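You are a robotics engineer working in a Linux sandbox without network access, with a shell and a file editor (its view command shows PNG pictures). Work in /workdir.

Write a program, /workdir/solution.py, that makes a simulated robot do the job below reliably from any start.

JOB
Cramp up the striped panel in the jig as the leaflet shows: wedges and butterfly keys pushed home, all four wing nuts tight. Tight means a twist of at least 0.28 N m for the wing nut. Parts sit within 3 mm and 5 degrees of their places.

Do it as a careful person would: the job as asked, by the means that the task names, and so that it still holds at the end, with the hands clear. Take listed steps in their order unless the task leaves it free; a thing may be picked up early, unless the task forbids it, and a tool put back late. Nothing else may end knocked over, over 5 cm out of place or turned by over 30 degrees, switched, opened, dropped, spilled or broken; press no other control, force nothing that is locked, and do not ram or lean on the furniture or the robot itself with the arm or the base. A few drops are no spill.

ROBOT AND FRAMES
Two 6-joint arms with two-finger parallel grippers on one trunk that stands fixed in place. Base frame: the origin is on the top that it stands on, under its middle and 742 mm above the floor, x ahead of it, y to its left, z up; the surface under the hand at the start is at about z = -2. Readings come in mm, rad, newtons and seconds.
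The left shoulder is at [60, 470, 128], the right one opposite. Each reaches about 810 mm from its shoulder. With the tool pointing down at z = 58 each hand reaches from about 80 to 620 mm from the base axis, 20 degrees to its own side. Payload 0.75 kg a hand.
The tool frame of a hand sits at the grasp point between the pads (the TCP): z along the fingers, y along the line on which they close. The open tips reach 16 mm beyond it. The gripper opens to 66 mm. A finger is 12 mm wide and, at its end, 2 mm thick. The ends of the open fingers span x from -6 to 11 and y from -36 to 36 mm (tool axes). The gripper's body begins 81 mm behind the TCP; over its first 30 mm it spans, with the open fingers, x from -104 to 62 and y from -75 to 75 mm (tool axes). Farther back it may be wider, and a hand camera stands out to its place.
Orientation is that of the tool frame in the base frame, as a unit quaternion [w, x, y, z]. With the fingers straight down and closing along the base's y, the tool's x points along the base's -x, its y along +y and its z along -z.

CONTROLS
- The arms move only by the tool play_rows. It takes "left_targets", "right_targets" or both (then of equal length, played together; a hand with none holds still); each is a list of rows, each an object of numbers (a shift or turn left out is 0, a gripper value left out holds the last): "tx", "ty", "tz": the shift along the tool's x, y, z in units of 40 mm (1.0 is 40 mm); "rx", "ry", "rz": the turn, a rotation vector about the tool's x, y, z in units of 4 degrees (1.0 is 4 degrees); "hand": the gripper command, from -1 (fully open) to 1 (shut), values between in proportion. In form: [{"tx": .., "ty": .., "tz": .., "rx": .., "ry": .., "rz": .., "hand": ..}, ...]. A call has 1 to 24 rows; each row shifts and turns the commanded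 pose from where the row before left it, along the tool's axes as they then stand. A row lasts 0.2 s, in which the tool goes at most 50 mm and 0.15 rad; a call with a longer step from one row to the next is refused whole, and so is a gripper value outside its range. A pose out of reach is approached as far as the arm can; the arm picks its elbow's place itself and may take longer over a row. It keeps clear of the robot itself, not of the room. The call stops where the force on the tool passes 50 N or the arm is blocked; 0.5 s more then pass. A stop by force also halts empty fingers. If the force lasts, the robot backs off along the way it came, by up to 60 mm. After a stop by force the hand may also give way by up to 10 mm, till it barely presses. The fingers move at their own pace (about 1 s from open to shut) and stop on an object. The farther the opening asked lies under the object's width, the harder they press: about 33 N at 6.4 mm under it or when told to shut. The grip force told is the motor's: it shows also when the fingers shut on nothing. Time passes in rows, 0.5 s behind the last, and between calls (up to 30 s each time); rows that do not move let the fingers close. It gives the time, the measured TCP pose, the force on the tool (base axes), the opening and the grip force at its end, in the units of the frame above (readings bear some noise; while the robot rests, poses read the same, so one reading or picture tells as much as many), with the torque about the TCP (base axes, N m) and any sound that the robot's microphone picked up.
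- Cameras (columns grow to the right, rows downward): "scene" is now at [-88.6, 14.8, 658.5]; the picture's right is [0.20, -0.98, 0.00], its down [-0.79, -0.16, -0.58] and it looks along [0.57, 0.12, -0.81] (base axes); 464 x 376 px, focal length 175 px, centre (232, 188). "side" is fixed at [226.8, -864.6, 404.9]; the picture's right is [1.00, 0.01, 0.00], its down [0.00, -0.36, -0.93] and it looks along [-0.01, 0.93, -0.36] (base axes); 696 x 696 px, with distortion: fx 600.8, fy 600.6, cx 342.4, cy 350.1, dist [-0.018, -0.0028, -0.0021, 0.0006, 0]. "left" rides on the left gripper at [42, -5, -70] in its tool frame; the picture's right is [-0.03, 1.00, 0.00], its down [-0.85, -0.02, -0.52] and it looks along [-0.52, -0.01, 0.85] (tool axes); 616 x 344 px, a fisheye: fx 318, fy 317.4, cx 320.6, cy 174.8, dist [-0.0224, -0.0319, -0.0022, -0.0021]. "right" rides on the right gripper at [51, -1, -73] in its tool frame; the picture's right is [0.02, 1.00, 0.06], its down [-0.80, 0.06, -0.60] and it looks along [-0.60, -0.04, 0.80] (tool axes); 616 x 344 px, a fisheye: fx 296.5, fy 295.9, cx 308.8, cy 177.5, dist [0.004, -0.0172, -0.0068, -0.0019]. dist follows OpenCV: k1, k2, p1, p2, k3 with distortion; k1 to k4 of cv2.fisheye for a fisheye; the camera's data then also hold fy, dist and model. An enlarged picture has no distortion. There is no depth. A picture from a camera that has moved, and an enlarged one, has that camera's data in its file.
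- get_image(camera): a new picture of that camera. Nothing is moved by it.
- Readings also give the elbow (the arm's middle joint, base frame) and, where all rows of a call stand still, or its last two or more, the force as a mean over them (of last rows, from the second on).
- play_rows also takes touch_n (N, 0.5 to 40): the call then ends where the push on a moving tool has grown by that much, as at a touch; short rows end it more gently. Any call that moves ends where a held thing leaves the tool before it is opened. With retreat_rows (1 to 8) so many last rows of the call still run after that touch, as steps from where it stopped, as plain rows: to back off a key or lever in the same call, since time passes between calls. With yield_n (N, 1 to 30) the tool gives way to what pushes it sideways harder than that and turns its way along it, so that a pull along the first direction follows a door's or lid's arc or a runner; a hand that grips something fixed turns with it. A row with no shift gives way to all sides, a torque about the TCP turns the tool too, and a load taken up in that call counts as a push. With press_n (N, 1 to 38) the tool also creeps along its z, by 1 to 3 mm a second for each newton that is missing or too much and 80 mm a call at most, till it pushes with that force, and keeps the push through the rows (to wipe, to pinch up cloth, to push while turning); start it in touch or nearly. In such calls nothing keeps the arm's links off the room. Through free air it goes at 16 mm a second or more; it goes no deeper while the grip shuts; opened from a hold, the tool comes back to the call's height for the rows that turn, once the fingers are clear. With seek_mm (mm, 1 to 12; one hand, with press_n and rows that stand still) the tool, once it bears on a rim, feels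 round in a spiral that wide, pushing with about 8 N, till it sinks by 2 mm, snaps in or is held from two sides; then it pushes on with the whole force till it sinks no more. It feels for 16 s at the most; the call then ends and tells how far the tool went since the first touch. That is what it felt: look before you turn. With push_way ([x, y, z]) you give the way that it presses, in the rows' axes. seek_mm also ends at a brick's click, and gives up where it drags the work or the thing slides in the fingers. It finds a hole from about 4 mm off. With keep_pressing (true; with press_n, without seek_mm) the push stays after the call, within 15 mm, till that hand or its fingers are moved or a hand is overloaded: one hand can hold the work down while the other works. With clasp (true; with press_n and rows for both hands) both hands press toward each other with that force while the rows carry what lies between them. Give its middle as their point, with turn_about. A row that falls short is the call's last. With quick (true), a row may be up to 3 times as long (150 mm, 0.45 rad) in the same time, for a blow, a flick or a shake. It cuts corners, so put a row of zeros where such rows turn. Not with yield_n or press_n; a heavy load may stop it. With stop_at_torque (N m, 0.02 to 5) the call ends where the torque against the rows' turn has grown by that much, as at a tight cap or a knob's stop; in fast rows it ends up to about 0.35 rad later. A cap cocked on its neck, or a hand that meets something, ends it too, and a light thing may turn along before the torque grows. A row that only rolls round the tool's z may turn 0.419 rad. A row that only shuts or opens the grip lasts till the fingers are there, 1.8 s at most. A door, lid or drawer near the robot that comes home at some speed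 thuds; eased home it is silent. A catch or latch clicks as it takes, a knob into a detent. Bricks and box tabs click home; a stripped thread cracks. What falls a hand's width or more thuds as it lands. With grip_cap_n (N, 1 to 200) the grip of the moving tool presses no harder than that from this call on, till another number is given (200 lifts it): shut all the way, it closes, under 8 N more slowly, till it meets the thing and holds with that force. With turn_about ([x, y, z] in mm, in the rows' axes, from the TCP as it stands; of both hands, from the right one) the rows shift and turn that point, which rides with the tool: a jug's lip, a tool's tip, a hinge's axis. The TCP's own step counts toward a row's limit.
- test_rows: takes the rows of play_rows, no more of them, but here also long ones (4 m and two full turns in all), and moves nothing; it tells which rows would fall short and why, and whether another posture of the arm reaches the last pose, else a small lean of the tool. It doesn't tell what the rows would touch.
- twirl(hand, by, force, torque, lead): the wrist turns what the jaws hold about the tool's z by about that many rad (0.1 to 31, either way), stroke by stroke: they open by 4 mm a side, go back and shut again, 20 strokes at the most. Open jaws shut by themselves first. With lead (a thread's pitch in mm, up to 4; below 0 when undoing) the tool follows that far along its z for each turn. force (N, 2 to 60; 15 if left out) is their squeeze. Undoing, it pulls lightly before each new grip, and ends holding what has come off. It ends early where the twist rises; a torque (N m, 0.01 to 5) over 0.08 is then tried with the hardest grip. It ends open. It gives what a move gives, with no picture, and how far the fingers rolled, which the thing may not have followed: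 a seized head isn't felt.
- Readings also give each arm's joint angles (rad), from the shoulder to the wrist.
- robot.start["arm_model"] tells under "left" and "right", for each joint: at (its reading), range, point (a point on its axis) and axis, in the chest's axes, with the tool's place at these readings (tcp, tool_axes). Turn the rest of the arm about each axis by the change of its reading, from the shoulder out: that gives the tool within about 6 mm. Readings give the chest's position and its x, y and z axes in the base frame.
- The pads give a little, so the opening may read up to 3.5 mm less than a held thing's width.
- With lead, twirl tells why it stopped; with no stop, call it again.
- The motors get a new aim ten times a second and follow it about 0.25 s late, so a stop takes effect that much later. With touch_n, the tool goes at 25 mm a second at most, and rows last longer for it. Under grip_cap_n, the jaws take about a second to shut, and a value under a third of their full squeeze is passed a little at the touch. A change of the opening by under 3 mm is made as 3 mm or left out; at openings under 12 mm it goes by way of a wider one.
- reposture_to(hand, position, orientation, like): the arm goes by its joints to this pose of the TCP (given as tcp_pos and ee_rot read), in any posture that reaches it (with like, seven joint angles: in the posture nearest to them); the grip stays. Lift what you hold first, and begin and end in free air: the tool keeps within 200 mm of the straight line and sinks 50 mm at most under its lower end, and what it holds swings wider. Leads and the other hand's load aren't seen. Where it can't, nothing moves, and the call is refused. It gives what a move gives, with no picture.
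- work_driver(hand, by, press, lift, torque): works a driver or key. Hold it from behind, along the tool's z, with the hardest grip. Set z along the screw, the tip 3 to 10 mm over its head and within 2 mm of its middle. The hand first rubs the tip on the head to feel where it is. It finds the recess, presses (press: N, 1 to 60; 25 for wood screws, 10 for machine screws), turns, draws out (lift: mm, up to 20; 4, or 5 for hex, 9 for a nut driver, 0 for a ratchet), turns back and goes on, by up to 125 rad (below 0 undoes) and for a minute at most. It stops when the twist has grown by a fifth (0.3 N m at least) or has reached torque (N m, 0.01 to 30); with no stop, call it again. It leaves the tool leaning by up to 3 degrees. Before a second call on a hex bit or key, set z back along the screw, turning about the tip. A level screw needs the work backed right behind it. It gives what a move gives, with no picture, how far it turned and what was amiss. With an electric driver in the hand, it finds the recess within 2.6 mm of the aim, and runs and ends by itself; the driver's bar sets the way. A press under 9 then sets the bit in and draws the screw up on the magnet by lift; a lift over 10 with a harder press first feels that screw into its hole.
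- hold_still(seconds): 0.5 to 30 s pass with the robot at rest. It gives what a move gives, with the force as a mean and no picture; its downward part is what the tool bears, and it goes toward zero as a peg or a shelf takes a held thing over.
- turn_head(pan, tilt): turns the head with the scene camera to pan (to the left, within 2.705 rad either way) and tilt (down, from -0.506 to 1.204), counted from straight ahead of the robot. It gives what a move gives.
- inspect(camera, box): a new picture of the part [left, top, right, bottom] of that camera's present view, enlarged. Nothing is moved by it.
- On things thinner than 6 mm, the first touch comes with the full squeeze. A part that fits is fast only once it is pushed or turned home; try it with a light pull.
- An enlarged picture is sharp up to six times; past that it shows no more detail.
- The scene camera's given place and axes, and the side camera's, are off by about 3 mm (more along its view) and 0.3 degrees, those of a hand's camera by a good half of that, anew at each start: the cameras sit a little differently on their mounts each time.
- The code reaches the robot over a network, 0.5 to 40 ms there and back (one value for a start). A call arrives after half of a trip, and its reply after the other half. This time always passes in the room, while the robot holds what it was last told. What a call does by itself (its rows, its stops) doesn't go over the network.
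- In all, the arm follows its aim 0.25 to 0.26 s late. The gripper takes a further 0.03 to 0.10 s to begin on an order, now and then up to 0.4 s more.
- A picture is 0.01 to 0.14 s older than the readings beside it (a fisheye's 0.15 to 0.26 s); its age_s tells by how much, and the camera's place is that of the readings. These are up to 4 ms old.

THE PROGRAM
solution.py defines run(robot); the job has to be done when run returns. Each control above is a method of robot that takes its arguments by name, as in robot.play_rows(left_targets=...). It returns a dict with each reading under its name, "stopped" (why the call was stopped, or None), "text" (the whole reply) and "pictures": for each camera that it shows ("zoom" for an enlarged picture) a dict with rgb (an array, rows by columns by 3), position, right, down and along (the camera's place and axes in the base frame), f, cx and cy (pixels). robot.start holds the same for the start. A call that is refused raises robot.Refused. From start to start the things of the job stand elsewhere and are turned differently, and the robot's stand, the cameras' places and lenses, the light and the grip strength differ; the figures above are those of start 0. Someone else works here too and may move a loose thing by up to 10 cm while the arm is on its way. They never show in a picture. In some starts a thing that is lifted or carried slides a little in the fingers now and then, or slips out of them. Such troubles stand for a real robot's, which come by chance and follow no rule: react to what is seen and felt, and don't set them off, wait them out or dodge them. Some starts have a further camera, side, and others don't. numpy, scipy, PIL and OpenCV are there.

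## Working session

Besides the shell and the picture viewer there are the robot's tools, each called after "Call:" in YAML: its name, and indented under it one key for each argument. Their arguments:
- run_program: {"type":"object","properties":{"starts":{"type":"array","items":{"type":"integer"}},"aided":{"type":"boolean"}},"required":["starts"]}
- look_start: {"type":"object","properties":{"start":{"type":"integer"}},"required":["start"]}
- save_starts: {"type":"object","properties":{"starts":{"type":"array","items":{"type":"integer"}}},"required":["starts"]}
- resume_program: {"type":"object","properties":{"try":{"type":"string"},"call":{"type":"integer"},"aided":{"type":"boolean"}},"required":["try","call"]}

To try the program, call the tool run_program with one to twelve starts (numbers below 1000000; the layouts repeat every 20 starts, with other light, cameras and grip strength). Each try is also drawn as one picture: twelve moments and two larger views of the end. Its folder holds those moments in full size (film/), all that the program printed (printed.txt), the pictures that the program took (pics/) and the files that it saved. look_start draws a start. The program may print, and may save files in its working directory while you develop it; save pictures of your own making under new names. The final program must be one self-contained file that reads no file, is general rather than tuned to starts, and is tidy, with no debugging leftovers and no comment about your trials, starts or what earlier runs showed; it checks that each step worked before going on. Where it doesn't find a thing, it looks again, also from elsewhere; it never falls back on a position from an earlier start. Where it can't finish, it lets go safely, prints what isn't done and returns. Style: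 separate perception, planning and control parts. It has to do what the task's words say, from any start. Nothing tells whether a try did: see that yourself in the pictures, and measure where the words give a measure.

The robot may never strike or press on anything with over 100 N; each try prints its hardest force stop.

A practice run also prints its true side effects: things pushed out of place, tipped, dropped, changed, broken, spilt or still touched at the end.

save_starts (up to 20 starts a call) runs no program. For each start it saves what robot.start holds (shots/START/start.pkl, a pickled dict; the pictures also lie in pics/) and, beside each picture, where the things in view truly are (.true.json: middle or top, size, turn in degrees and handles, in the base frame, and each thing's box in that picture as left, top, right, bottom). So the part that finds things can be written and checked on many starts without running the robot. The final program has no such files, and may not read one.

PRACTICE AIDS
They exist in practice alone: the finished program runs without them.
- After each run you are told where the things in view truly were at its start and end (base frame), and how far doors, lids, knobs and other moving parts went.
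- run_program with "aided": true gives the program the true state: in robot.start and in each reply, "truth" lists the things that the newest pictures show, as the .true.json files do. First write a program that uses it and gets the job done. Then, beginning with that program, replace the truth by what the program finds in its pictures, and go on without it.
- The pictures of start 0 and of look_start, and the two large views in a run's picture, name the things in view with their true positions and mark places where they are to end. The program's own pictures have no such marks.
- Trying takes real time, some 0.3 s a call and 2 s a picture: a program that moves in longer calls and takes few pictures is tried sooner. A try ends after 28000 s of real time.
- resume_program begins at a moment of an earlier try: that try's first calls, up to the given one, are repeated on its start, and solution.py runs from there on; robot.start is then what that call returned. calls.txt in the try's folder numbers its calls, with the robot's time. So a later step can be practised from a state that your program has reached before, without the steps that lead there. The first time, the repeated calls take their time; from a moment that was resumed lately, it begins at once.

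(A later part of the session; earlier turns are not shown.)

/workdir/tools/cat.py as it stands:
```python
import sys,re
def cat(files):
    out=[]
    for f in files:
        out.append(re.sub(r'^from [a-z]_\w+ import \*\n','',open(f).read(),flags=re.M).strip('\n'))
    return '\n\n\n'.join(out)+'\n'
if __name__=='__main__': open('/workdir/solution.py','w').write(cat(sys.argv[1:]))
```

```bash
cd /workdir && cat src/h_*.py
```

```text
from g_eyes import *
# ======================================================================================
# PLANNING: grips, hand-overs and ways through the air
# ======================================================================================

DOWN = np.diag([-1.0, 1.0, -1.0, 1.0])
ROLL_RANGE, FORK_PLAY = 2.75, 25 * DEG


def pointing(at, tilt=0.0):
    """The tool with its fingertips at a pose's origin, pointing down its z and closing along its y."""
    return at @ pose(5 * abs(np.sin(tilt)) * Z, Y * tilt) @ DOWN @ pose(-FINGERTIP)


def parking(arm):
    x, y, _ = arm.kinematics.shoulder
    return flat(x + 260, y - 25, 290) @ DOWN


class Grip:
    """A way to hold a thing: the tool's pose in the thing's axes."""

    def __init__(self, at, tilt, width, cost=0.0):
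        self.tool, self.width, self.cost = pointing(at, tilt), width, cost
        self.lifts = abs(at[0, 3]) < 70


def grips_of(thing, by_the_ends=False):
    if thing.fallen:
        return grips_of_fallen(thing)
    across, along = (0, np.pi), (np.pi / 2, -np.pi / 2)
    pinches = {  # turns, width, height of the fingertips, cost
        "key": [(across, 38, 13, 0), (along, 16, 13, 6)],
        "wedge": [(along, 30, 54, 0)],
        "bar": [(across, 28, 9, 0), (across, 28, 15, 3)],
        "washer": [(np.arange(12) * np.pi / 6, 24, height, cost) for height, cost in ((-1.5, 0), (0.3, 3))],
        "nut": [(along, 39, 5, 0), (across, 16, 3, 12)],
    }.get(thing.kind, [(across, STAVE_WIDTH, 7, 0), (across, STAVE_WIDTH, 11.5, 4)])
    end = thing.size[0] / thing.scale / 2 - 14
    offsets = [0] if not thing.long else [end, -end] if by_the_ends else [0, 42, -42]
    return [Grip(flat(offset * thing.scale, 0, height * thing.scale, yaw), tilt * DEG, width * thing.scale, cost + 8 * bool(offset))
            for yaws, width, height, cost in pinches for yaw in yaws for offset in offsets
            for tilt in (0, 6, -6, 12, -12, 18, -18, 25, -25, 32, -32)]


def grips_of_fallen(thing):
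    """Grips across whatever is level of a thing that lies on its side or head, with the hand leaning either way."""
    grips, corners = [], thing.corners
    near_top = apply(thing.pose, Z * max(0.64 * thing.size[2], thing.size[2] - 13))
    for axis in np.vstack([thing.pose[:3, :3].T, -thing.pose[:3, :3].T]):
        closing = unit(axis * (1, 1, 0))
        sides = (corners - near_top) @ closing
        if abs(axis[2]) < 0.4 and np.ptp(sides) < 56:
            x, y, _ = near_top + closing * (sides.min() + sides.max()) / 2
            at = flat(x, y, max(corners[:, 2].min() + 0.5, corners[:, 2].max() - 13), np.arctan2(-closing[0], closing[1]))
            grips += [Grip(inv(thing.pose) @ at, tilt * DEG, np.ptp(sides)) for tilt in range(-48, 49, 4)]
    return grips


def better_side(thing):
    """The direction of a fallen thing that is to be up as it is let go again; None if it can be taken as it lies."""
    if thing.kind == "wedge":
        return np.sign(thing.up[0]) * X + Y if abs(thing.up[0]) > 0.8 else None
    if thing.fallen:
        return X if thing.up[2] < -0.8 else rot(unit(np.cross(Z, thing.up)) * SAFE_LEAN[thing.kind]) @ Z


def likenesses(thing, at):
    """The poses in which a thing does as well as in this one."""
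    count = {"dark stave": 1, "washer": 12, "nut": 12}.get(thing.kind, 2)
    return [at @ flat(0, 0, 0, 2 * np.pi * k / count) for k in range(count)]


class Planner:
    """Keeps the hands and what they hold within reach and clear of the scene."""

    def __init__(self, scene, arms):
        self.scene, self.arms = scene, arms
        self.guard = Frame(shape=Shape(guard_pieces([arm.kinematics.shoulder for arm in arms]), spacing=500))
        self.failures = []

    @staticmethod
    def hand_points(arm, gap):
        points = [finger.shape.points[::9] + Y * side * gap / 2 for side, finger in zip((1, -1), arm.fingers)]
        return np.vstack(points + [arm.tool.shape.points])

    def clearance(self, points, but=(), table=True):
        """For each point, about how far it is from the nearest thing (30 mm at the most)."""
        room = np.minimum(30.0, points[:, 2] - self.scene.TABLE if table else np.full(len(points), 30.0))
        for thing in [*self.scene.things, *self.scene.fixtures, self.guard]:
            if thing not in but:
                corners = apply(thing.pose, thing.shape.hull.corners)
                near = np.flatnonzero(((points > corners.min(0) - 30) & (points < corners.max(0) + 30)).all(1))
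                if len(near):
                    room[near] = np.minimum(room[near], thing.shape.clearance(apply(inv(thing.pose), points[near])))
        return room

    def elbow_room(self, arm, joints):
        wall = self.scene.wall.pose
        return (wall[:3, 3] - arm.kinematics.heel(joints)) @ wall[:3, 1] - 42

    def strain(self, arm, joints):
        """How awkward a posture near the table is; infinite out of reach or against the robot itself."""
        kinematics = arm.kinematics
        bend = joints[2] - kinematics.crank
        wrist = kinematics.wrist(joints)
        room = min(np.hypot(*(wrist - kinematics.shoulder)[:2]) - 175, np.hypot(*wrist[:2]) - 130)
        if (bend < 0.42 or room < 0 or joints[4] < 0.35 or self.elbow_room(arm, joints) < 15
                or (joints < kinematics.low + 0.25).any() or (joints > kinematics.high - 0.25).any()):
            return np.inf
        return (max(0.0, 1.0 - bend) / 0.22) ** 2 + (max(0.0, 20 - room) / 12) ** 2

    def within_reach(self, arm, tool):
        """The posture for a pose in the air, moved out or leant about the fingertips as far as the arm needs."""
        tip = apply(tool, FINGERTIP)
        hinge = unit(np.cross(tip - arm.kinematics.shoulder, Z))
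        for _ in range(20):
            if self.elbow_room(arm, arm.calibration.joints(tool)) > 0:
                break
            tool = shifted(tool, 5 * np.cross(Z, hinge))
        for lean in np.arange(0, 50 * DEG, 2 * DEG):
            joints = arm.calibration.joints(swung(tool, tip, hinge * lean))
            if joints[2] - arm.kinematics.crank > 0.36:
                return joints
        raise Trouble(f"a place is out of the {arm.side} arm's reach")

    def strains(self, arm, tools, weight=1.0):
        """What many poses that lie close together cost in strain and in the hand's lean."""
        joints = arm.kinematics.joints(tools[0])
        error = arm.kinematics.tool(joints) @ inv(arm.calibration.tool(joints))
        leans = np.arccos(-np.array(tools)[:, 2, 2].clip(-1, 1)) / DEG
        return np.array([weight * self.strain(arm, arm.kinematics.joints(shifted(error @ tool, 12 * Z))) + lean ** 2 / 200
                         if lean < 55 else np.inf for tool, lean in zip(tools, leans)])

    def crowding(self, arm, tool, gap, but):
        """What it costs that the hand comes near other things; infinite if it touches."""
        points = self.hand_points(arm, gap)
        behind, points = FINGERTIP[2] - points[:, 2], apply(tool, points)
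        over_table = np.where(behind > 30, points[:, 2] - self.scene.TABLE, 30)
        room = (np.minimum(self.clearance(points, but, table=False), over_table) - 0.08 * behind).min()
        return np.inf if room < -3 else (max(0.0, 6 - room) / 3) ** 2 + 15 * max(0.0, -room)

    def opening(self, arm, thing, at, grip):
        """(cost, gap) with which the fingers best come down round a thing at a pose."""
        if apply(at @ grip.tool, FINGERTIP)[2] < self.scene.TABLE - 0.7:
            return np.inf, 0.0
        return min((cost + self.crowding(arm, at @ grip.tool, gap, [thing]), gap)
                   for cost, gap in ((0, min(66.0, grip.width + 13)), (2, grip.width + 7)))

    def mishap(self, tool):
        """What it costs that grips near this pose have failed."""
        return sum(8 * np.exp(-np.sum((difference(tool, failure) / np.repeat([30, 0.3], 3)) ** 2)) for failure in self.failures)

    def hops(self, grips, start, ends):
        """The ways (cost, arm, grip, end) to carry a thing from one pose to one of some others."""
        found = []
        for arm in self.arms:
            first = self.strains(arm, [start @ grip.tool for grip in grips])
            pairs = [(cost + grip.cost, grip, end) for cost, grip in zip(first, grips) if cost < np.inf for end in ends]
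            tools = [end @ grip.tool for _, grip, end in pairs]
            for (cost, grip, end), tool, last in zip(pairs, tools, self.strains(arm, tools, 2.5) if tools else []):
                if last < np.inf:
                    looking_away = 1 + tool[:3, 0] @ np.tanh((self.scene.jig.place - tool[:3, 3]) / 150 * (1, 1, 0))
                    found.append((cost + last + 0.7 * looking_away, arm, grip, end))
        return sorted(found, key=lambda hop: hop[0])

    def best_hop(self, thing, start, ends, grips=None):
        best, crowded = (np.inf, None, None, None), {}
        for cost, arm, grip, end in self.hops(grips or grips_of(thing), start, ends):
            if cost >= best[0]:
                break
            if (arm, grip) not in crowded:
                crowded[arm, grip] = self.opening(arm, thing, start, grip)[0] + self.mishap(start @ grip.tool)
            cost += crowded[arm, grip]
            if cost < best[0]:
                cost += self.crowding(arm, shifted(end @ grip.tool, 12 * Z), grip.width + 4, [thing])
            if cost < best[0]:
                best = (cost, arm, grip, end)
        return best

    def resting_places(self, thing, middle=(140, 0)):
        """The roomiest free places on the table round a point, which is between the arms if none is given."""
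        found = []
        square = yaw_of(self.scene.jig.pose)
        yaws = [square + np.pi / 2, yaw_of(thing.pose)] if thing.long else square + np.arange(4) * np.pi / 4
        for x, y, yaw in itertools.product(range(-48, 61, 12), range(-60, 61, 20), yaws):
            at = flat(middle[0] + x, middle[1] + y, self.scene.TABLE, yaw)
            room = self.clearance(apply(at, thing.shape.points[::8]), [thing], table=False).min()
            if room > 8:
                found.append((room - abs(y) / 20 - abs(x) / 10, at))
        return [at for _, at in sorted(found, key=lambda place: -place[0])[:4]]

    def places_nearby(self, thing):
        """Free places that a long thing can be dragged to."""
        places = [shifted(thing.pose, far * rot(way * np.pi / 4 * Z)[0]) for far in (22, 45) for way in range(8)]
        return [at for at in places if self.clearance(apply(at, thing.shape.points[::8]), [thing], table=False).min() > 1]

    def ways_to_lie(self, thing, up, middle=(140, 0)):
        """Poses with that direction of a thing up, turned all ways, at the best resting place."""
        return [thing.lying(place @ flat(0, 0, 0, yaw), up) for place in self.resting_places(thing, middle)[:1]
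                for yaw in np.arange(0, 2 * np.pi, np.pi if thing.long else np.pi / 6)]

    def stops(self, thing, dragging):
        """Where a thing may be left on its way: (poses that are alike, grips)."""
        if thing.fallen:
            return [([place], None) for place in self.ways_to_lie(thing, thing.up)]
        stops = [(likenesses(thing, place), None) for place in self.resting_places(thing)]
        if dragging:
            stops += [([place], grips_of(thing, by_the_ends=True)) for place in self.places_nearby(thing)]
        return stops

    def next_hop(self, thing, goal):
        """(arm, grip, end, last): to the goal, or to a place where it gets on its foot or another hand or grip takes over."""
        goals, last = likenesses(thing, goal), True
        if (up := better_side(thing)) is not None:
            goals, last = self.ways_to_lie(thing, up) + self.ways_to_lie(thing, up, thing.middle), False
        cost, *hop = self.best_hop(thing, thing.pose, goals)
        for places, grips in self.stops(thing, dragging=cost > 15 and thing.long) if cost > 6 else []:
            to_there, *first = self.best_hop(thing, thing.pose, places, grips)
            if to_there + 5 < cost:
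                onward = self.best_hop(thing, places[0], goals)[0]
                if grips:
                    onward = min(onward, 20 + self.best_hop(thing, places[0], places)[0])
                if 5 + to_there + onward < cost:
                    cost, hop, last = 5 + to_there + onward, first, False
        if cost == np.inf:
            raise Trouble(f"no hand can get at the {thing.kind}")
        return (*hop, last)

    def handiest(self, things, goal):
        """One that has fallen on the jig, else the easiest to pick up; of dark staves, one that lies the right way round."""
        jig = self.scene.jig
        return min(things, key=lambda thing: self.best_hop(thing, thing.pose, [thing.pose])[0]
                   - 100 * (jig.shape.hull.outside(apply(inv(jig.pose), thing.middle)) < 0)
                   + (thing.kind == "dark stave") * angle(thing.pose[:3, 0], goal[:3, 0]))

    def place_to_leave(self, arm):
        """A pose on the table for the held thing."""
        thing, side = arm.held, arm.kinematics.shoulder[1]
        up = min(RESTS[thing.kind] + [Z, -X, -Y], key=lambda up: thing.local[2, :3] @ unit(up))
        ends = [end for middle in ((140, 0), (270, 0.65 * side), (380, 0.65 * side), (270, side), (380, side))
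                for end in self.ways_to_lie(thing, up, middle)]
        costs = [self.strains(arm, [end @ inv(thing.local)])[0] + self.crowding(arm, end @ inv(thing.local), arm.gap + 7, [thing])
                 + np.linalg.norm(end[:3, 3] - thing.place) / 100 for end in ends]
        if min(costs, default=np.inf) == np.inf:
            raise Trouble(f"there is no place to put the {thing.kind}")
        return ends[np.argmin(costs)]

    def best_tool(self, at, gap, but=()):
        """The best (arm, pose) for an empty hand that has its fingertips at a pose and closes along its y."""
        best = (np.inf, None, None)
        tilts = np.repeat([0, 10, -10, 20, -20, 30, -30], 2)
        tools = [pointing(at @ flat(0, 0, 0, np.pi * k), tilt * DEG) for k, tilt in enumerate(tilts)]
        for arm in self.arms:
            costs = self.strains(arm, tools) + tilts ** 2 / 200 + [
                np.linalg.norm(difference(arm.tool.pose, tool) / np.repeat([150, 3], 3)) for tool in tools]
            for k in np.argsort(costs):
                if costs[k] < best[0] and (cost := costs[k] + self.crowding(arm, tools[k], gap, but)) < best[0]:
                    best = (cost, arm, tools[k])
        if best[1] is None:
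            raise Trouble("no hand can get there")
        return best[1:]

    def lookout(self, at):
        """An (arm, pose) with the open fingertips at a pose, or else turned or higher up, from where it can look down."""
        for height, yaw in itertools.product((0, 40), (0, np.pi / 2)):
            with contextlib.suppress(Trouble):
                return self.best_tool(at @ flat(0, 0, height, yaw), 66)
        raise Trouble("no hand can have a look")

    def fork(self, nut, arms=None):
        """The (arm, pose) with the fingers just behind a nut's wings and the wrist wound back."""
        choices, wings = [], apply(nut.pose, 14 * nut.scale * Z)
        for arm, lean in itertools.product(arms or self.arms, range(0, 22, 3)):
            hinge = unit(np.cross(wings - arm.kinematics.shoulder, Z))
            tools = [swung(pointing(flat(*wings - 8 * Z, yaw_of(nut.pose) + yaw + FORK_PLAY)), wings, hinge * lean * DEG)
                     for yaw in (-np.pi / 4, 3 * np.pi / 4)]
            joints, tool = min(((arm.calibration.joints(tool), tool) for tool in tools),
                               key=lambda choice: (choice[0][5] + ROLL_RANGE) % (2 * np.pi))
            choices.append((self.strain(arm, np.r_[joints[:5], 0]) + (lean / 8) ** 2 - 0.1 * joints[2], arm, tool))
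        cost, arm, tool = min(choices, key=lambda choice: choice[0])
        if cost == np.inf:
            raise Trouble("no hand can turn a nut")
        return arm, tool

    def room_along(self, arm, postures, gap):
        """The least clearance on a way, not counting what is near at its very ends."""
        points = self.hand_points(arm, gap)
        if arm.held:
            points = np.vstack([points, apply(arm.held.local, arm.held.shape.points[::9])])
        joints = [postures[0]] + [joints for a, b in itertools.pairwise(postures) for joints in arm.line(a, b, 0.4)]
        swept = np.array([apply(arm.calibration.tool(posture), points) for posture in joints])
        room = self.clearance(swept.reshape(-1, 3), [arm.held]).reshape(len(swept), -1).min(1)
        aside = np.minimum(*(np.linalg.norm((swept - swept[k])[..., :2], axis=-1).max(1) for k in (0, -1)))
        return min(np.where(aside < 12, 30.0, room + (25 - 0.4 * aside).clip(0)).min(),
                   25 + 2 * min(self.elbow_room(arm, posture) for posture in joints[1:]))

    def way(self, arm, tool, gap):
        """Postures that take the tool to a pose: up, over and down, no higher than is needed."""
        start, end, best = arm.tool.pose, self.within_reach(arm, tool), (-np.inf, None)
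        shoulder = arm.kinematics.shoulder
        for turn_aside in (False, True):
            for height in (0, 90, 120, 150, 175, 200, 240):
                up, down = ([self.within_reach(arm, shifted(at, Z * (height - at[2, 3])))] if height > at[2, 3] + 3 else []
                            for at in (start, tool))
                postures = up + down + [end]
                if turn_aside:
                    middle = arm.kinematics.joints(flat(shoulder[0] + 270, 0.75 * shoulder[1], max(height, 150)) @ DOWN)
                    postures = up + [np.r_[middle[:5], roll] for roll in (arm.joints[5], end[5])] + down + [end]
                room = self.room_along(arm, [arm.joints] + postures, gap)
                if room > 22:
                    return postures
                best = max(best, (room, postures), key=lambda way: way[0])
        if best[0] < 6:
            raise Trouble(f"the {arm.side} arm has no clear way")
        return best[1]
```

```bash
cd /workdir && cat src/i_*.py src/j_*.py; cat exp/dev.py exp/drop.py; cat tools/mk.py
```

```text
from h_plan import *
# ======================================================================================
# CONTROL: what the hands can do, guided by sight
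# ======================================================================================


class Hands:
    """Fetches, puts, pushes and turns things, with one arm at work and the other parked."""

    def __init__(self, robot):
        self.arms = [Arm(robot, side) for side in ("left", "right")]
        for arm in self.arms:
            arm.move([arm.calibration.joints(parking(arm))], 66)
            Eyes.find_fingers(arm)
        self.eyes = Eyes(robot, self.arms)
        self.scene = self.eyes.scene
        self.planner = Planner(self.scene, self.arms)

    # ---- through the air

    def travel(self, arm, tool, gap=None):
        for other in self.arms:
            if other is not arm:
                self.park(other)
        arm.move(self.planner.way(arm, tool, max(arm.gap, gap or 0)), gap)

    def park(self, arm):
        if np.linalg.norm(arm.tool.place - parking(arm)[:3, 3]) > 60:
            arm.move(self.planner.way(arm, parking(arm), arm.gap))

    def lift(self, arm, by):
        arm.move([self.planner.within_reach(arm, shifted(arm.tool.pose, by * Z))], speed=0.3)

    def hover(self, arm, tool, slack):
        arm.settle(arm.calibration.tool(self.planner.within_reach(arm, tool)), slack)

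    def clear(self):
        """Puts down what is held and takes both hands out of the way."""
        for arm in self.arms:
            if arm.held and not arm.holding:
                self.scene.lose(arm.held)
                arm.held = None
            if arm.tip[2] < 130:
                self.lift(arm, 50)
            if arm.held:
                self.put_down(arm, self.planner.place_to_leave(arm))
            self.park(arm)

    # ---- looking

    def sight(self, thing, doubt):
        """Looks at a thing from close by, if need be from other sides too; tells whether it is there."""
        over = np.r_[thing.middle[:2], thing.corners[:, 2].max() + 25]
        arm = min(self.arms, key=lambda arm: np.linalg.norm(arm.tip - over))
        if np.linalg.norm(arm.tip - over) < 50 and thing in self.eyes.look(arm, {thing: doubt}):
            return True
        for yaw in (0, np.pi / 2):
            arm, tool = self.planner.best_tool(flat(*over, yaw_of(thing.pose) + yaw), 50)
            self.travel(arm, tool, 50)
            if thing in self.eyes.look(arm, {thing: doubt}):
                return True
        return False

    def search(self, kind, panorama):
        """Looks from close by in one place after another, till no part of that kind is missing."""
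        for spot, guesses in self.scene.leads(panorama, kind):
            height = self.scene.ground(spot[None])[0] + (100 if Thing(kind, self.scene.scale).long else 60)
            with contextlib.suppress(Trouble):
                arm, tool = self.planner.lookout(flat(*spot[:2], height, yaw_of(guesses[0]) + np.pi / 2 if guesses else 0))
                self.travel(arm, tool, 66)
                if self.eyes.seek(arm, kind, guesses) and not self.scene.lacks(kind):
                    return

    def see_held(self, arm):
        if arm.held not in self.eyes.look(arm) and arm.held not in self.eyes.look(arm, row=170):
            raise Trouble(f"the {arm.held.kind} is not held as it should be")

    def see_nut(self, arm, nut):
        """Finds how a nut stands on its stud."""
        before, fits = nut.pose, []
        for yaw in (0, -25, 25, -55, 55, 90):
            nut.pose = before @ flat(0, 0, 0, yaw * DEG)
            fits.append((self.eyes.look(arm, {nut: [0.3, 0.3, 1.5, 0.01, 0.01, 0.25]}).get(nut, 0), nut.pose))
            if fits[-1][0] > 0.6:
                return
        support, nut.pose = max(fits, key=lambda fit: fit[0])
        if not support:
            raise Trouble("a nut is not to be seen on its stud")

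    # ---- fetching

    def grasp(self, arm, thing, grip):
        self.planner.failures.append(thing.pose @ grip.tool)
        doubt = spread(thing.pose, pose(thing.middle), [4, 4, 0.2, 0, 0, 5 / thing.size.max()])
        over = thing.corners[:, 2].max() - apply(thing.pose @ grip.tool, FINGERTIP)[2]
        self.travel(arm, shifted(thing.pose @ grip.tool, (over + 35) * Z), self.planner.opening(arm, thing, thing.pose, grip)[1])
        for height, slack in ((over + 6, (2, 3, 0.02, 0.02)), (0, (1, min(1.5, over / 6), 0.012, 0.015))):
            if self.eyes.look(arm, {thing: doubt}, row=170).get(thing, 0) < (0.66 if thing.long else 0.4):
                self.scene.lose(thing)
                raise Trouble(f"the {thing.kind} is not where it was")
            self.hover(arm, shifted(thing.pose @ grip.tool, height * Z), slack)
        if np.linalg.norm(arm.tip - apply(thing.pose @ grip.tool, FINGERTIP)) > 4:
            raise Trouble(f"the fingers don't get round the {thing.kind}")
        arm.set_gap(0)
        if abs(arm.gap - grip.width + 1.5) > 3.5:
            arm.set_gap(grip.width + 8)
            self.scene.lose(thing)
            raise Trouble(f"the {thing.kind} is not in the fingers")
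        arm.take(thing)
        off = difference(inv(thing.local), grip.tool)
        thing.local = inv(nudged(inv(thing.local), off * (0, 1, 0, 1, 0, 1)))
        self.planner.failures.pop()

    def bring(self, thing, goal):
        """Picks a thing up in a grip that can take it to the goal; gives the arm and the pose to end in."""
        for _ in range(6):
            arm, grip, end, last = self.planner.next_hop(thing, goal)
            self.grasp(arm, thing, grip)
            if not grip.lifts:
                arm.move([self.planner.within_reach(arm, shifted(end, Z) @ inv(thing.local))], speed=0.2)
                self.release(arm, end)
                continue
            self.lift(arm, 40 if thing.kind == "wedge" else 30)
            self.see_held(arm)
            if last:
                return arm, end
            self.put_down(arm, end)
        raise Trouble(f"the {thing.kind} can't be brought to its place")

    # ---- putting

    def carry(self, arm, at):
        self.travel(arm, at @ inv(arm.held.local))

    def align(self, arm, at, slack=0.5):
        """Brings the held thing to a pose by sight."""
        thing = arm.held
        turn = slack / thing.size[:2].max()
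        slacks = np.array([slack, 1.2, min(0.02, max(0.006, 2 * turn)), max(0.004, turn)])
        for _ in range(4):
            self.see_held(arm)
            before = thing.place
            far = np.linalg.norm(before - at[:3, 3]) > 10
            arm.settle(shifted(at, 2.5 * far * Z) @ inv(thing.local), slacks * (1 + far), thing.local[:3, 3])
            if np.linalg.norm(thing.place - before) < 4 * slack:
                return

    @staticmethod
    def lower(arm, at, force, pace=4.0):
        """Bears down on the held thing at a pose."""
        arm.bear(at @ inv(arm.held.local), -force * Z, point=arm.held.local[:3, 3], pace=pace)

    @staticmethod
    def comes_up(arm):
        """Pulls lightly at the held thing; tells whether it follows."""
        before = arm.tip[2]
        arm.bear(shifted(arm.tool.pose, 3 * Z), 4 * Z)
        return arm.tip[2] - before > 2

    def feel(self, arm, at):
        """Bears lightly on the held thing, wiggling it round a pose, till it sinks below that; tells whether it did."""
        thing, bias = arm.held, np.zeros(3)
        for k, force in enumerate(np.linspace(3, 6, 7)):
            self.lower(arm, shifted(at, bias + min(k, 1) * rot(2.4 * k * Z)[0]), force, pace=3)
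            if k % 3 == 2:
                self.see_held(arm)
            off = thing.place - at[:3, 3]
            if off[2] < (-0.2 if k > 1 else -1.5):
                return True
            bias = (bias - 0.6 * off * (1, 1, 0)).clip(-2, 2)
        return False

    def work_down(self, arm, end, forces, enough):
        """Wiggles a thing that has entered its place down, with one force after another, till it is so near its end."""
        thing = arm.held
        entered = apply(inv(end), thing.place).clip(-0.8, 0.8) * (1, 1, 0)
        for k, force in enumerate(forces):
            self.lower(arm, end @ pose(entered + 0.6 * min(k, 1) * rot(2.4 * k * Z)[0]), force, pace=3 + force / 4)
            if thing.place[2] - end[2, 3] < enough:
                return

    def insert(self, arm, end, depth):
        """Feeds the held thing into or onto its place, which it meets so high above its end."""
        self.carry(arm, end @ pose((depth + 25) * Z))
        for _ in range(4):
            self.align(arm, end @ pose((depth + 3) * Z))
            if self.feel(arm, end @ pose((depth - 1) * Z)) or np.abs(apply(inv(end), arm.held.place)[:2]).max() < 0.5:
                return
            self.lift(arm, 8)
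        raise Trouble(f"the {arm.held.kind} does not go in")

    def release(self, arm, at=None):
        """Lets go of the held thing, which is taken to stay where it is or to come to rest at a pose."""
        thing, arm.held = arm.held, None
        thing.attach(None)
        thing.pose = thing.pose if at is None else at
        arm.set_gap(arm.gap + 7)
        closing = arm.tool.pose[:3, 1]
        arm.move([self.planner.within_reach(arm, shifted(arm.tool.pose, 30 * (Z - closing[2] * closing)))], speed=0.3)

    def put_down(self, arm, at):
        self.carry(arm, shifted(at, 35 * Z))
        self.eyes.look(arm)
        self.hover(arm, shifted(at, 10 * Z) @ inv(arm.held.local), (2, 2, 0.02, 0.03))
        self.lower(arm, at, 3)
        thing = arm.held
        self.release(arm, shifted(at, (thing.place - at[:3, 3]) * (1, 1, 0)))
        if angle(thing.up, Z) < 60 * DEG:
            thing.pose = swung(thing.pose, min(thing.corners, key=lambda corner: corner[2]), tipping(thing.pose[:3, 2], Z))

    def set_down_here(self, arm):
        """Lowers the held thing till it meets what is under it, and lets go."""
        thing = arm.held
        points = apply(thing.pose, thing.shape.points[::8])
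        points = np.vstack([points, apply(arm.tool.pose, self.planner.hand_points(arm, arm.gap + 7))])
        self.lift(arm, -max(0.0, (points[:, 2] - self.scene.ground(points)).min() - 2))
        self.release(arm)
        self.scene.lose(thing)

    # ---- pushing and turning

    def push(self, thing, touch, way, force, run=7.0):
        """Pushes a thing with the shut fingertips, which set off so far before the pose where they are to end."""
        arm, start = self.planner.best_tool(shifted(touch, -run * way), 0, [thing])
        self.travel(arm, shifted(start, 30 * Z), 0)
        self.eyes.look(arm)
        arm.settle(start, (1.5, 1, 0.02, 0.03))
        arm.bear(shifted(start, run * way), force * way)
        arm.bear(shifted(start, (run - 5) * way), 0 * way, pace=10)
        arm.move([self.planner.within_reach(arm, shifted(arm.tool.pose, 30 * Z))], speed=0.3)

    def fork(self, nut):
        """Brings open fingers down on both sides of a nut, ready to turn it; gives the arm."""
        arm, tool = self.planner.fork(nut)
        if np.linalg.norm(arm.tip - apply(tool, FINGERTIP)) > 8:
            self.travel(arm, shifted(tool, 35 * Z), nut.size[0] + 12)
            self.see_nut(arm, nut)
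            tool = self.planner.fork(nut, [arm])[1]
            arm.move([self.planner.within_reach(arm, shifted(tool, 20 * Z))])
        else:
            arm.spin(tool, arm.calibration.joints(tool)[5])
        arm.settle(tool, (2, 2, 0.03, 0.1))
        self.see_nut(arm, nut)
        tool = self.planner.fork(nut, [arm])[1]
        if abs(arm.calibration.joints(tool)[5] - arm.joints[5]) > 1:
            arm.spin(tool, arm.calibration.joints(tool)[5])
        arm.settle(tool, (1.5, 1.5, 0.03, 0.1), tries=3)
        return arm

    def unfork(self, arm):
        self.lift(arm, 35)

    @staticmethod
    def stroke(arm, nut, by, twist, free=0.0):
        """Drives a nut by its wings so far, or till the wrist reads that twist; tells whether it did.

        free is how far the nut is sure to run without bearing.
        """
        start, roll = arm.tool.pose, arm.joints[5]
        touch = roll + FORK_PLAY
        end = min(touch + by, ROLL_RANGE)
        arm.set_gap(16 * nut.scale + 4.5)
        while roll < end and arm.twist < twist:
            roll = min(end, max(touch + free - 0.15, roll + (0.25 if roll > touch and arm.twist < 0.22 else 0.11)))
            arm.spin(start, roll)
        tight = arm.twist >= twist
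        turn = max(0.0, arm.joints[5] - touch)
        nut.pose = nut.pose @ flat(0, 0, -PITCH * turn / (2 * np.pi), -turn)
        arm.spin(start, arm.joints[5] - 0.25)
        arm.set_gap(nut.size[0] + 12)
        return tight
from i_hands import *
# ======================================================================================
# THE JOB: the leaflet's steps, each checked and, if need be, done again
# ======================================================================================


class Job:
    TRIES = 5

    def __init__(self, robot):
        self.hands = Hands(robot)
        self.eyes, self.scene, self.planner = self.hands.eyes, self.hands.scene, self.hands.planner
        self.seats = seats_of(self.scene.jig)
        self.survey()

    def steps(self):
        """Each step begins by putting a part in its seat, if there is none in it."""
        staves, wedges, keys, bars, washers, nuts = self.seats
        stages = [(self.close_up, staves), (self.line_up, staves), (self.push_home, wedges + keys + keys),
                  (self.check, bars + washers + nuts), (self.run_down, nuts), (self.snug_up, nuts[::-1]),
                  (self.tighten, nuts + nuts), (self.push_home, keys + wedges)]
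        return [(step, seat) for step, seats in stages for seat in seats]

    def do(self):
        steps = self.steps()
        for k, (step, seat) in enumerate(steps):
            try:
                self.attempt(step, seat)
            except Trouble as trouble:
                left = collections.Counter(seat.kind for seat in dict.fromkeys(seat for _, seat in steps[k:]))
                print(f"Stopped, because {trouble}. Not home or not checked:", ", ".join(f"{n} x {kind}" for kind, n in left.items()))
                break
        self.withdraw(seat)

    def attempt(self, step, seat):
        for tried in range(self.TRIES):
            try:
                if tried:
                    self.recover(seat)
                self.fill(seat)
                return step(seat)
            except Trouble:
                if tried == self.TRIES - 1:
                    raise

    def recover(self, seat):
        self.withdraw(seat)
        if seat.thing:
            with contextlib.suppress(Trouble):
                self.check(seat)
            self.withdraw(seat)
        self.survey()

    def withdraw(self, seat):
        """Frees the hands and takes them out of the way. A part that sticks in its seat is left there."""
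        for tried in range(3):
            with contextlib.suppress(Trouble):
                for arm in self.hands.arms:
< truncated lines 330-374 >
...st(self.loose(seat.kind), goal), goal)

    def leave(self, arm, seat, at=None):
        seat.thing = arm.held
        self.hands.release(arm, at)

    def lay_stave(self, seat):
        """Lays a stave a little short of its place, for the finger's sake."""
        hands, last = self.hands, seat is self.seats[0][-1]
        arm, end = self.bring(seat, shifted(seat.pose, -self.scene.jig.pose[:3, 0] * self.scene.scale * (2.3 if last else 12)))
        hands.carry(arm, shifted(end, 45 * Z))
        hands.align(arm, shifted(end, 24 * Z), 0.8)
        depth = arm.held.corners[:, 2].max() - arm.tip[2]
        hands.lower(arm, shifted(end, (depth - 1) * last * Z), 0 if last else 1)
        self.leave(arm, seat, end)

    def drive_in(self, seat):
        hands = self.hands
        arm, end = self.bring(seat, seat.pose)
        hands.insert(arm, end, PANEL_TOP * self.scene.scale + self.scene.jig.place[2] - end[2, 3])
        hands.work_down(arm, end, (1, 4, 8, 12, 16), 3)
        hands.lower(arm, end, 21, pace=8)
        hands.lower(arm, arm.held.pose, 2, pace=10)
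        self.leave(arm, seat)

    def slip_on(self, seat):
        hands = self.hands
        arm, end = self.bring(seat, seat.pose)
        hands.insert(arm, end, STUD_TOP * self.scene.scale + self.scene.jig.place[2] - end[2, 3])
        hands.work_down(arm, end, (1, 2, 4, 6, 8, 10), 3.5)
        hands.lower(arm, end, 10 if seat.kind == "bar" else 1)
        hands.lower(arm, arm.held.pose, 1)
        self.leave(arm, seat, end)

    def start_nut(self, seat):
        """Sets a nut on its stud and turns it till the thread holds it against a light pull."""
        hands = self.hands
        arm, end = self.bring(seat, shifted(seat.pose, (STUD_TOP - WASHER_TOP) * self.scene.scale * Z))
        roll = arm.calibration.joints(end @ inv(arm.held.local))[5]
        start = end @ flat(0, 0, 0, np.clip(20 * DEG, roll - 2, roll + ROLL_RANGE))
        hands.carry(arm, shifted(start, 25 * Z))
        for k in range(6):
            aim = shifted(start, 0.8 * (k > 1) * rot(2.4 * k * Z)[0])
            hands.align(arm, shifted(aim, 4 * Z))
            hands.lower(arm, shifted(aim, -Z), 4, pace=2)
            hands.lower(arm, arm.held.pose @ flat(0, 0, 0, -40 * DEG), 4, pace=8)
            taken = arm.held.pose
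            if not hands.comes_up(arm):
                hands.lower(arm, taken, 1)
                return self.leave(arm, seat, flat(*end[:2, 3], taken[2, 3], yaw_of(taken)))
        raise Trouble("a nut does not take on its thread")

    # ---- bringing them home

    def close_up(self, seat):
        """Pushes a stave up to the fence or to the stave before it."""
        scale, axes = self.scene.scale, self.scene.jig.pose[:3, :3]
        for _ in range(3):
            short = -self.check(seat)[0]
            if short < 0.8:
                return
            touch = pose(seat.pose[:3, 3], axes) @ flat(-STAVE_WIDTH / 2 * scale - 5, 0, 20 * scale - 8)
            self.hands.push(seat.thing, touch, axes[:, 0], 5, short + 7)
            seat.thing.pose = shifted(seat.thing.pose, short * axes[:, 0])
        raise Trouble("a stave does not close up")

    def line_up(self, seat):
        """Pushes a stave endwise against a side rail, so that the pockets face each other squarely."""
        scale, jig = self.scene.scale, self.scene.jig
        way = far_side(jig) * jig.pose[:3, 1]
        self.hands.push(seat.thing, shifted(seat.pose, (20 * scale - 5) * Z - (140 * scale + 5) * way), way, 4)

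    def push_home(self, seat):
        thing = seat.thing
        for force in (18, 26, 34, 0):
            high = self.check(seat)[2]
            if high < (1.2 if force else 2.5):
                return
            if force:
                self.hands.push(thing, thing.pose @ pose((thing.size[2] - high) * Z), -Z, force, high + 6)
                thing.pose = shifted(thing.pose, -high * Z)
        raise Trouble(f"the {seat.kind} does not go home")

    def run_down(self, seat):
        """Turns a nut till it just bears, and no more: alone on its bar, it would tip that up."""
        nut = seat.thing
        for _ in range(16):
            arm = self.hands.fork(nut)
            by = (seat.offset[2] - 0.1) / PITCH * 2 * np.pi
            if by < 0.5 or self.hands.stroke(arm, nut, by, SNUG, max(0.0, by - 2.5)) or by < 2:
                return self.hands.unfork(arm)
        raise Trouble("a nut does not run down")

    def snug_up(self, seat):
        self.tighten(seat, SNUG)

    def tighten(self, seat, twist=TIGHT):
        nut = seat.thing
        for _ in range(8):
            arm = self.hands.fork(nut)
            if self.hands.stroke(arm, nut, 2 * np.pi, twist):
                self.hands.unfork(arm)
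                if self.check(seat)[2] < 2.5:
                    return
                break
        raise Trouble("a nut does not get tight on its washer")


def run(robot):
    try:
        job = Job(robot)
    except Trouble as trouble:
        print(f"Nothing is done, because {trouble}.")
    else:
        job.do()
import pickle, base64, zlib, io, os, traceback, sys
np.set_printoptions(precision=2, suppress=True, linewidth=220)
_LOG = open('log.txt', 'w'); _DATA = []; _T0 = time.time(); os.makedirs('v', exist_ok=True)
class _Bot:
    def __init__(s, robot, n=0): s.r = robot; s.n = n; s.start = robot.start; s.Refused = robot.Refused; s.t = 0
    def __getattr__(s, name):
        def call(**kw):
            out = getattr(s.r, name)(**kw); s.n += 1; s.t = out.get('time_s', s.t); s.last = out
            extra = [l for l in out['text'].split('\n') if l and not l.startswith(('time_s', 'left', 'right', 'chest', 'head', 'stops so'))]
            if extra and name not in ('inspect', 'get_image'): log('TEXT', extra, out['stopped'])
            return out
        return call
def log(*a): print(f'[{BOT.n} {BOT.t:.0f}s]', *a, file=_LOG, flush=True)
def _fmt(d): return np.r_[d[:3], d[3:] / DEG].round(1)
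def _wrap(cls, name):
    def deco(f):
        old = getattr(cls, name)
        setattr(cls, name, lambda self, *a, **k: f(old, self, *a, **k))
    return deco
def _overlay(view, things, name):
    im = view.rgb[..., ::-1].astype(float); im = np.ascontiguousarray((255 * (im / 255) ** 0.7).astype(np.uint8))
    for t in things:
        o = Outline(view, t, things, 6)
        for p, s in zip(o.pixels, o.support()):
            cv2.circle(im, tuple(np.rint(p * 16).astype(int)), 12, (0, 255, 0) if s > .4 else (0, 0, 255), -1, cv2.LINE_AA, 4)
    cv2.putText(im, name, (5, 20), 0, .6, (0, 255, 255), 2); return im
def _save(view, things, arm=None):
    cv2.imwrite(f'v/{BOT.n:04d}.jpg', view.rgb[..., ::-1], [cv2.IMWRITE_JPEG_QUALITY, 95])
    _DATA.append(('view', BOT.n, dict(f=view.f, centre=view.centre, cam=view.camera.pose, things=[(t.kind, t.scale, t.pose) for t in things],
                                      tool=arm and arm.tool.pose, gap=arm and arm.gap, joints=arm and arm.joints, side=arm and arm.side)))
@_wrap(Arm, 'picture')
def _(old, self, *a, **k):
    global VIEW
    VIEW = old(self, *a, **k); return VIEW
@_wrap(Eyes, 'panorama')
def _(old, self, *a, **k):
    v = old(self, *a, **k); _save(v, []); return v
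@_wrap(Calibration, 'learn')
def _(old, self, joints, tool, cov):
    _DATA.append(('learn', BOT.n, self.kinematics.shoulder[1] > 0, joints, tool, cov, self.tool(joints), self.doubt(joints))); old(self, joints, tool, cov)
@_wrap(Eyes, 'look')
def _(old, self, arm, *a, **k):
    before = arm.tool.pose; held = arm.held; hb = held and held.local; un = (a[0] if a else k.get('unsure')) or {}; ub = {t: t.pose for t in un}; t0 = time.process_time()
    out = old(self, arm, *a, **k); t0 = time.process_time() - t0
    _save(VIEW, self.scene.things, arm)
    def sup(t): s, n = Fit([VIEW], [t], {}, self.scene.things).support(); return f'{s:.2f}/{n}'
    log(' look', arm.side[0], 'dtool', _fmt(difference(before, arm.tool.pose)), 'seen', len(out), 'jig', sup(self.scene.jig),
        *(['held', sup(held), _fmt(difference(hb, held.local)), 'injig', _fmt(difference(self.scene.jig.pose, held.pose) / np.repeat([self.scene.scale, 1], 3))] if held else []),
        *[f'{t.kind} {sup(t)} {_fmt(difference(p, t.pose))} injig {_fmt(difference(self.scene.jig.pose, t.pose) / np.repeat([self.scene.scale, 1], 3))}' for t, p in ub.items()], f'{t0:.1f}s')
    return out
@_wrap(Arm, 'play')
def _(old, self, aims, *a, **k):
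    q0, a0 = self.joints, self.aim
    try: return old(self, aims, *a, **k)
    finally: _DATA.append(('play', BOT.n, self.side, q0, a0, np.array(aims), self.joints, self.force, self.moment, self.gap, None))
@_wrap(Arm, 'settle')
def _(old, self, tool, *a, **k):
    n = BOT.n; out = old(self, tool, *a, **k)
    log(' settle', BOT.n - n, 'calls', out, (self.tip - apply(tool, FINGERTIP)).round(1), _fmt(difference(tool, self.tool.pose))[3:], 'bend', round(self.joints[2] - self.kinematics.crank, 2)); return out
@_wrap(Arm, 'bear')
def _(old, self, tool, force, *a, **k):
    out = old(self, tool, force, *a, **k); log(' bear', np.round(force, 1), 'off', (self.tip - apply(tool, FINGERTIP)).round(1), _fmt(difference(tool, self.tool.pose))[3:], 'F', self.force, 'gap', self.gap); return out
@_wrap(Arm, 'set_gap')
def _(old, self, gap, *a, **k):
    out = old(self, gap, *a, **k); log(' gap', round(gap, 1), '->', self.gap, BOT.last[self.side + '_grasp_force'], 'N'); return out
@_wrap(Planner, 'next_hop')
def _(old, self, thing, *a, **k):
    t0 = time.process_time(); out = old(self, thing, *a, **k)
    log('HOP', thing.kind, thing.place.round(), thing.up.round(1), out[0].side, 'cost', round(out[1].cost, 1), 'w', round(out[1].width), 'leans', [round(angle((p @ out[1].tool)[:3, 2], -Z) / DEG) for p in (thing.pose, out[2])], 'to', out[2][:3, 3].round(), out[3], f'{time.process_time() - t0:.1f}s'); return out
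@_wrap(Planner, 'way')
def _(old, self, arm, *a, **k):
    t0 = time.process_time(); out = old(self, arm, *a, **k)
    log(' way', arm.side[0], [arm.calibration.tool(q)[:3, 3].round().astype(int).tolist() for q in out], f'{time.process_time() - t0:.1f}s'); return out
_ti = Trouble.__init__
def _tn(self, *a):
    _ti(self, *a)
    if 'get there' not in str(self): log('TROUBLE', self); print('TROUBLE', BOT.n, str(self)[:110])
Trouble.__init__ = _tn
@_wrap(Job, 'check')
def check(old, self, seat, *a, **k):
    out = old(self, seat, *a, **k); log('CHECK', seat.kind, out.round(1), round(angle(seat.thing.pose[:3, 2], seat.pose[:3, 2]) / DEG, 1)); return out
@_wrap(Eyes, 'seek')
def _(old, self, arm, kind, guesses):
    out = old(self, arm, kind, guesses); t = self.scene.things[-1]; _save(VIEW, self.scene.things, arm)
    log('SEEK', kind, arm.tip.round(), len(guesses), out and (t.middle.round(1), t.up.round(2), Fit([VIEW], [t], {}, self.scene.things).support())); return out
_stroke = Hands.stroke
def _st(arm, nut, by, *a):
    n = len(_DATA); out = _stroke(arm, nut, by, *a); P = [d for d in _DATA[n:] if d[0] == 'play']
    log('STROKE', round(by, 2), out, 'lean', round(angle(arm.tool.pose[:3, 2], -Z) / DEG), ' '.join(f'{d[6][5]:.2f}:{-d[8] @ arm.kinematics.tool(d[6])[:3, 2]:.2f}' for d in P[:-1]), 'F', max(np.linalg.norm(d[7]) for d in P).round(), 'gap', P[-3][9]); return out
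Hands.stroke = staticmethod(_st)
class _P(pickle.Pickler):
    def persistent_id(s, o):
        if o is BOT: return 'bot'
        if isinstance(o, type) and globals().get(o.__name__) is o and o.__module__ == __name__: return ('cls', o.__name__)
        if isinstance(o, Shape):
            for t in JOB.scene.things:
                if t.shape is o: return ('shape', t.kind, t.scale)
class _U(pickle.Unpickler):
    def persistent_load(s, p): return BOT if p == 'bot' else globals()[p[1]] if p[0] == 'cls' else shape_of(*p[1:])
def run(robot):
    global BOT, JOB
    BOT = _Bot(robot); first = 0
    try:
        if robot.start.get('time_s', 1) > 0:
            JOB, first, BOT.n = _U(io.BytesIO(zlib.decompress(base64.b64decode(STATE)))).load()
        else:
            JOB = Job(BOT)
            log('scale', JOB.scene.scale, 'jig', JOB.scene.jig.place, yaw_of(JOB.scene.jig.pose) / DEG, len(JOB.scene.things), 'mounts', [_fmt(difference(np.eye(4), a.mount.local)) for a in JOB.hands.arms])
        for k, (step, *arguments) in list(enumerate(JOB.steps()))[first:LAST] + [(min(LAST, len(JOB.steps())), (EXTRA,))]:
            b = io.BytesIO(); _P(b).dump((JOB, k, BOT.n)); open(f'state_{k:02d}_{BOT.n}.txt', 'wb').write(base64.b64encode(zlib.compress(b.getvalue())))
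            log('ST' + 'EP', k, step.__name__, [(a.kind, (difference(JOB.scene.jig.pose, a.pose)[:2] / JOB.scene.scale).round()) for a in arguments], f'real {time.time() - _T0:.0f}'); JOB.attempt(step, *arguments) if arguments else step()
        JOB.hands.clear(); print('DONE', BOT.n, round(time.time() - _T0))
    except Exception as e:
        log(traceback.format_exc()); print('FAIL', BOT.n, repr(e))
        if isinstance(e, Trouble): JOB.withdraw((arguments or JOB.seats[0])[0])
    pickle.dump(_DATA, open('data.pkl', 'wb'))
def EXTRA(): pass
_DROPS = None
@_wrap(Hands, 'carry')
def _(old, self, arm, at):
    global _DROPS, _RNG
    if _DROPS is None:
        _RNG = np.random.default_rng(int(abs(self.scene.jig.place[1]) * 100) + SEED); _DROPS = {k for k in PARTS if _RNG.random() < CHANCE.get(k, 0)}
    if arm.held.kind in _DROPS:
        _DROPS.remove(arm.held.kind); way = self.planner.way(arm, at @ inv(arm.held.local), arm.gap)
        for o in self.arms:
            if o is not arm: self.park(o)
        qs = [q for a, b in itertools.pairwise([arm.joints] + way) for q in arm.line(a, b, 0.7)]; n = _RNG.integers(1, len(qs)); qs = qs[:n] + [qs[n]] * 3
        print('DROP', BOT.n, arm.held.kind, (arm.calibration.tool(qs[-1]) @ arm.held.local)[:3, 3].round()); log('DROP')
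        with contextlib.suppress(Trouble): arm.play(qs, [0] * (n - 1) + [arm.gap + 8] * 4)
        with contextlib.suppress(Trouble): self.lift(arm, 10); arm.set_gap(0)
        raise Trouble('dropped')
    return old(self, arm, at)
@_wrap(Job, 'attempt')
def _(old, self, step, seat):
    try: old(self, step, seat)
    except Trouble:
        if seat.kind in STAVES + ['bar']: raise
        print('GIVEUP', BOT.n, seat.kind); self.withdraw(seat); PARTS[seat.kind] = len(self.scene.of(seat.kind))
Job.TRIES = 4
SEED = 0
CHANCE = {'dark stave': .2, 'light stave': .2, 'wedge': .8, 'key': 1, 'bar': .4, 'washer': 1, 'nut': 1}
"""mk.py [last=N] [state=runs/x:K] [extra=exp/file.py] [final]"""
import sys,glob
from cat import cat
o=dict((a.split('=')+[''])[:2] for a in sys.argv[1:])
files=sorted(glob.glob('/workdir/src/?_*.py'))
if 'final' in o: s=cat(files)
else:
    s=cat(files+['/workdir/exp/dev.py']+([o['extra']] if 'extra' in o else []))+f"LAST={o.get('last',99)}\n"
    if 'state' in o:
        d,k=o['state'].split(':');f=glob.glob(f'/workdir/runs/{d}/state_{int(k):02d}_*')[0];s+=f"STATE={open(f).read()!r}\n";print('resume call',f.split('_')[-1][:-4])
open('/workdir/solution.py','w').write(s);compile(s,'s','exec')
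```

```bash
cd /workdir && sed -n 50,105p src/j_job.py; ls runs | tail -30; df -h /workdir | tail -1
```

```text
                self.check(seat)
            self.withdraw(seat)
        self.survey()

    def withdraw(self, seat):
        """Frees the hands and takes them out of the way. A part that sticks in its seat is left there."""
        for tried in range(3):
            with contextlib.suppress(Trouble):
                for arm in self.hands.arms:
                    if arm.holding and np.linalg.norm(arm.held.place - seat.pose[:3, 3]) < 35 and not self.hands.comes_up(arm):
                        self.leave(arm, seat)
                    elif arm.holding and tried:
                        self.hands.set_down_here(arm)
                return self.hands.clear()
        print("The hands could not be taken out of the way.")

    # ---- finding and checking

    def survey(self):
        """Has a fresh look at the table, and a close one for whatever is missing."""
        panorama = self.eyes.panorama()
        self.scene.find_all(panorama, self.loose(*PARTS))
        for kind in filter(self.scene.lacks, PARTS):
            self.hands.search(kind, panorama)
        self.scene.lost.clear()

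    def loose(self, *kinds):
        seated = [seat.thing for seats in self.seats for seat in seats]
        return [thing for thing in self.scene.of(*kinds) if thing not in seated]

    def check(self, seat):
        """Sees that a part is in its seat; gives how far it is from home."""
        thing = seat.thing
        doubt = ((0.5, 0.5, 2, 0.01, 0.01, 0.3) if seat.kind == "nut" else
                 (1, 3, 2, 0.02, 0.01, 0.01) if seat.kind in STAVES else (1, 1, 2, 0.01, 0.01, 0.01))
        if not self.hands.sight(thing, doubt):
            self.scene.lose(thing)
        elif seat.holds(thing):
            return seat.offset
        seat.thing = None
        raise Trouble(f"the {seat.kind} is not in its place")

    # ---- putting the parts in

    def fill(self, seat):
        seat.thing = seat.thing or next(filter(seat.holds, self.loose(seat.kind)), None)
        if not seat.thing:
            {"wedge": self.drive_in, "key": self.drive_in, "bar": self.slip_on, "washer": self.slip_on,
             "nut": self.start_nut}.get(seat.kind, self.lay_stave)(seat)

    def bring(self, seat, goal):
        if not self.loose(seat.kind):
            raise Trouble(f"no loose {seat.kind} is to be seen")
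        return self.hands.bring(self.planner.handiest(self.loose(seat.kind), goal), goal)

    def leave(self, arm, seat, at=None):
033_start103
033_start104
033_start105
033_start106
033_start107
033_start108
033_start109
033_start110
033_start111
034_start103
035_start112
035_start113
035_start114
035_start115
035_start116
035_start117
035_start118
035_start119
035_start120
035_start121
035_start127
035_start128
036_start101
036_start103
036_start106
036_start113
036_start115
036_start116
036_start119
036_start120
/dev/vda        252G  8.2G   74G  11% /
```

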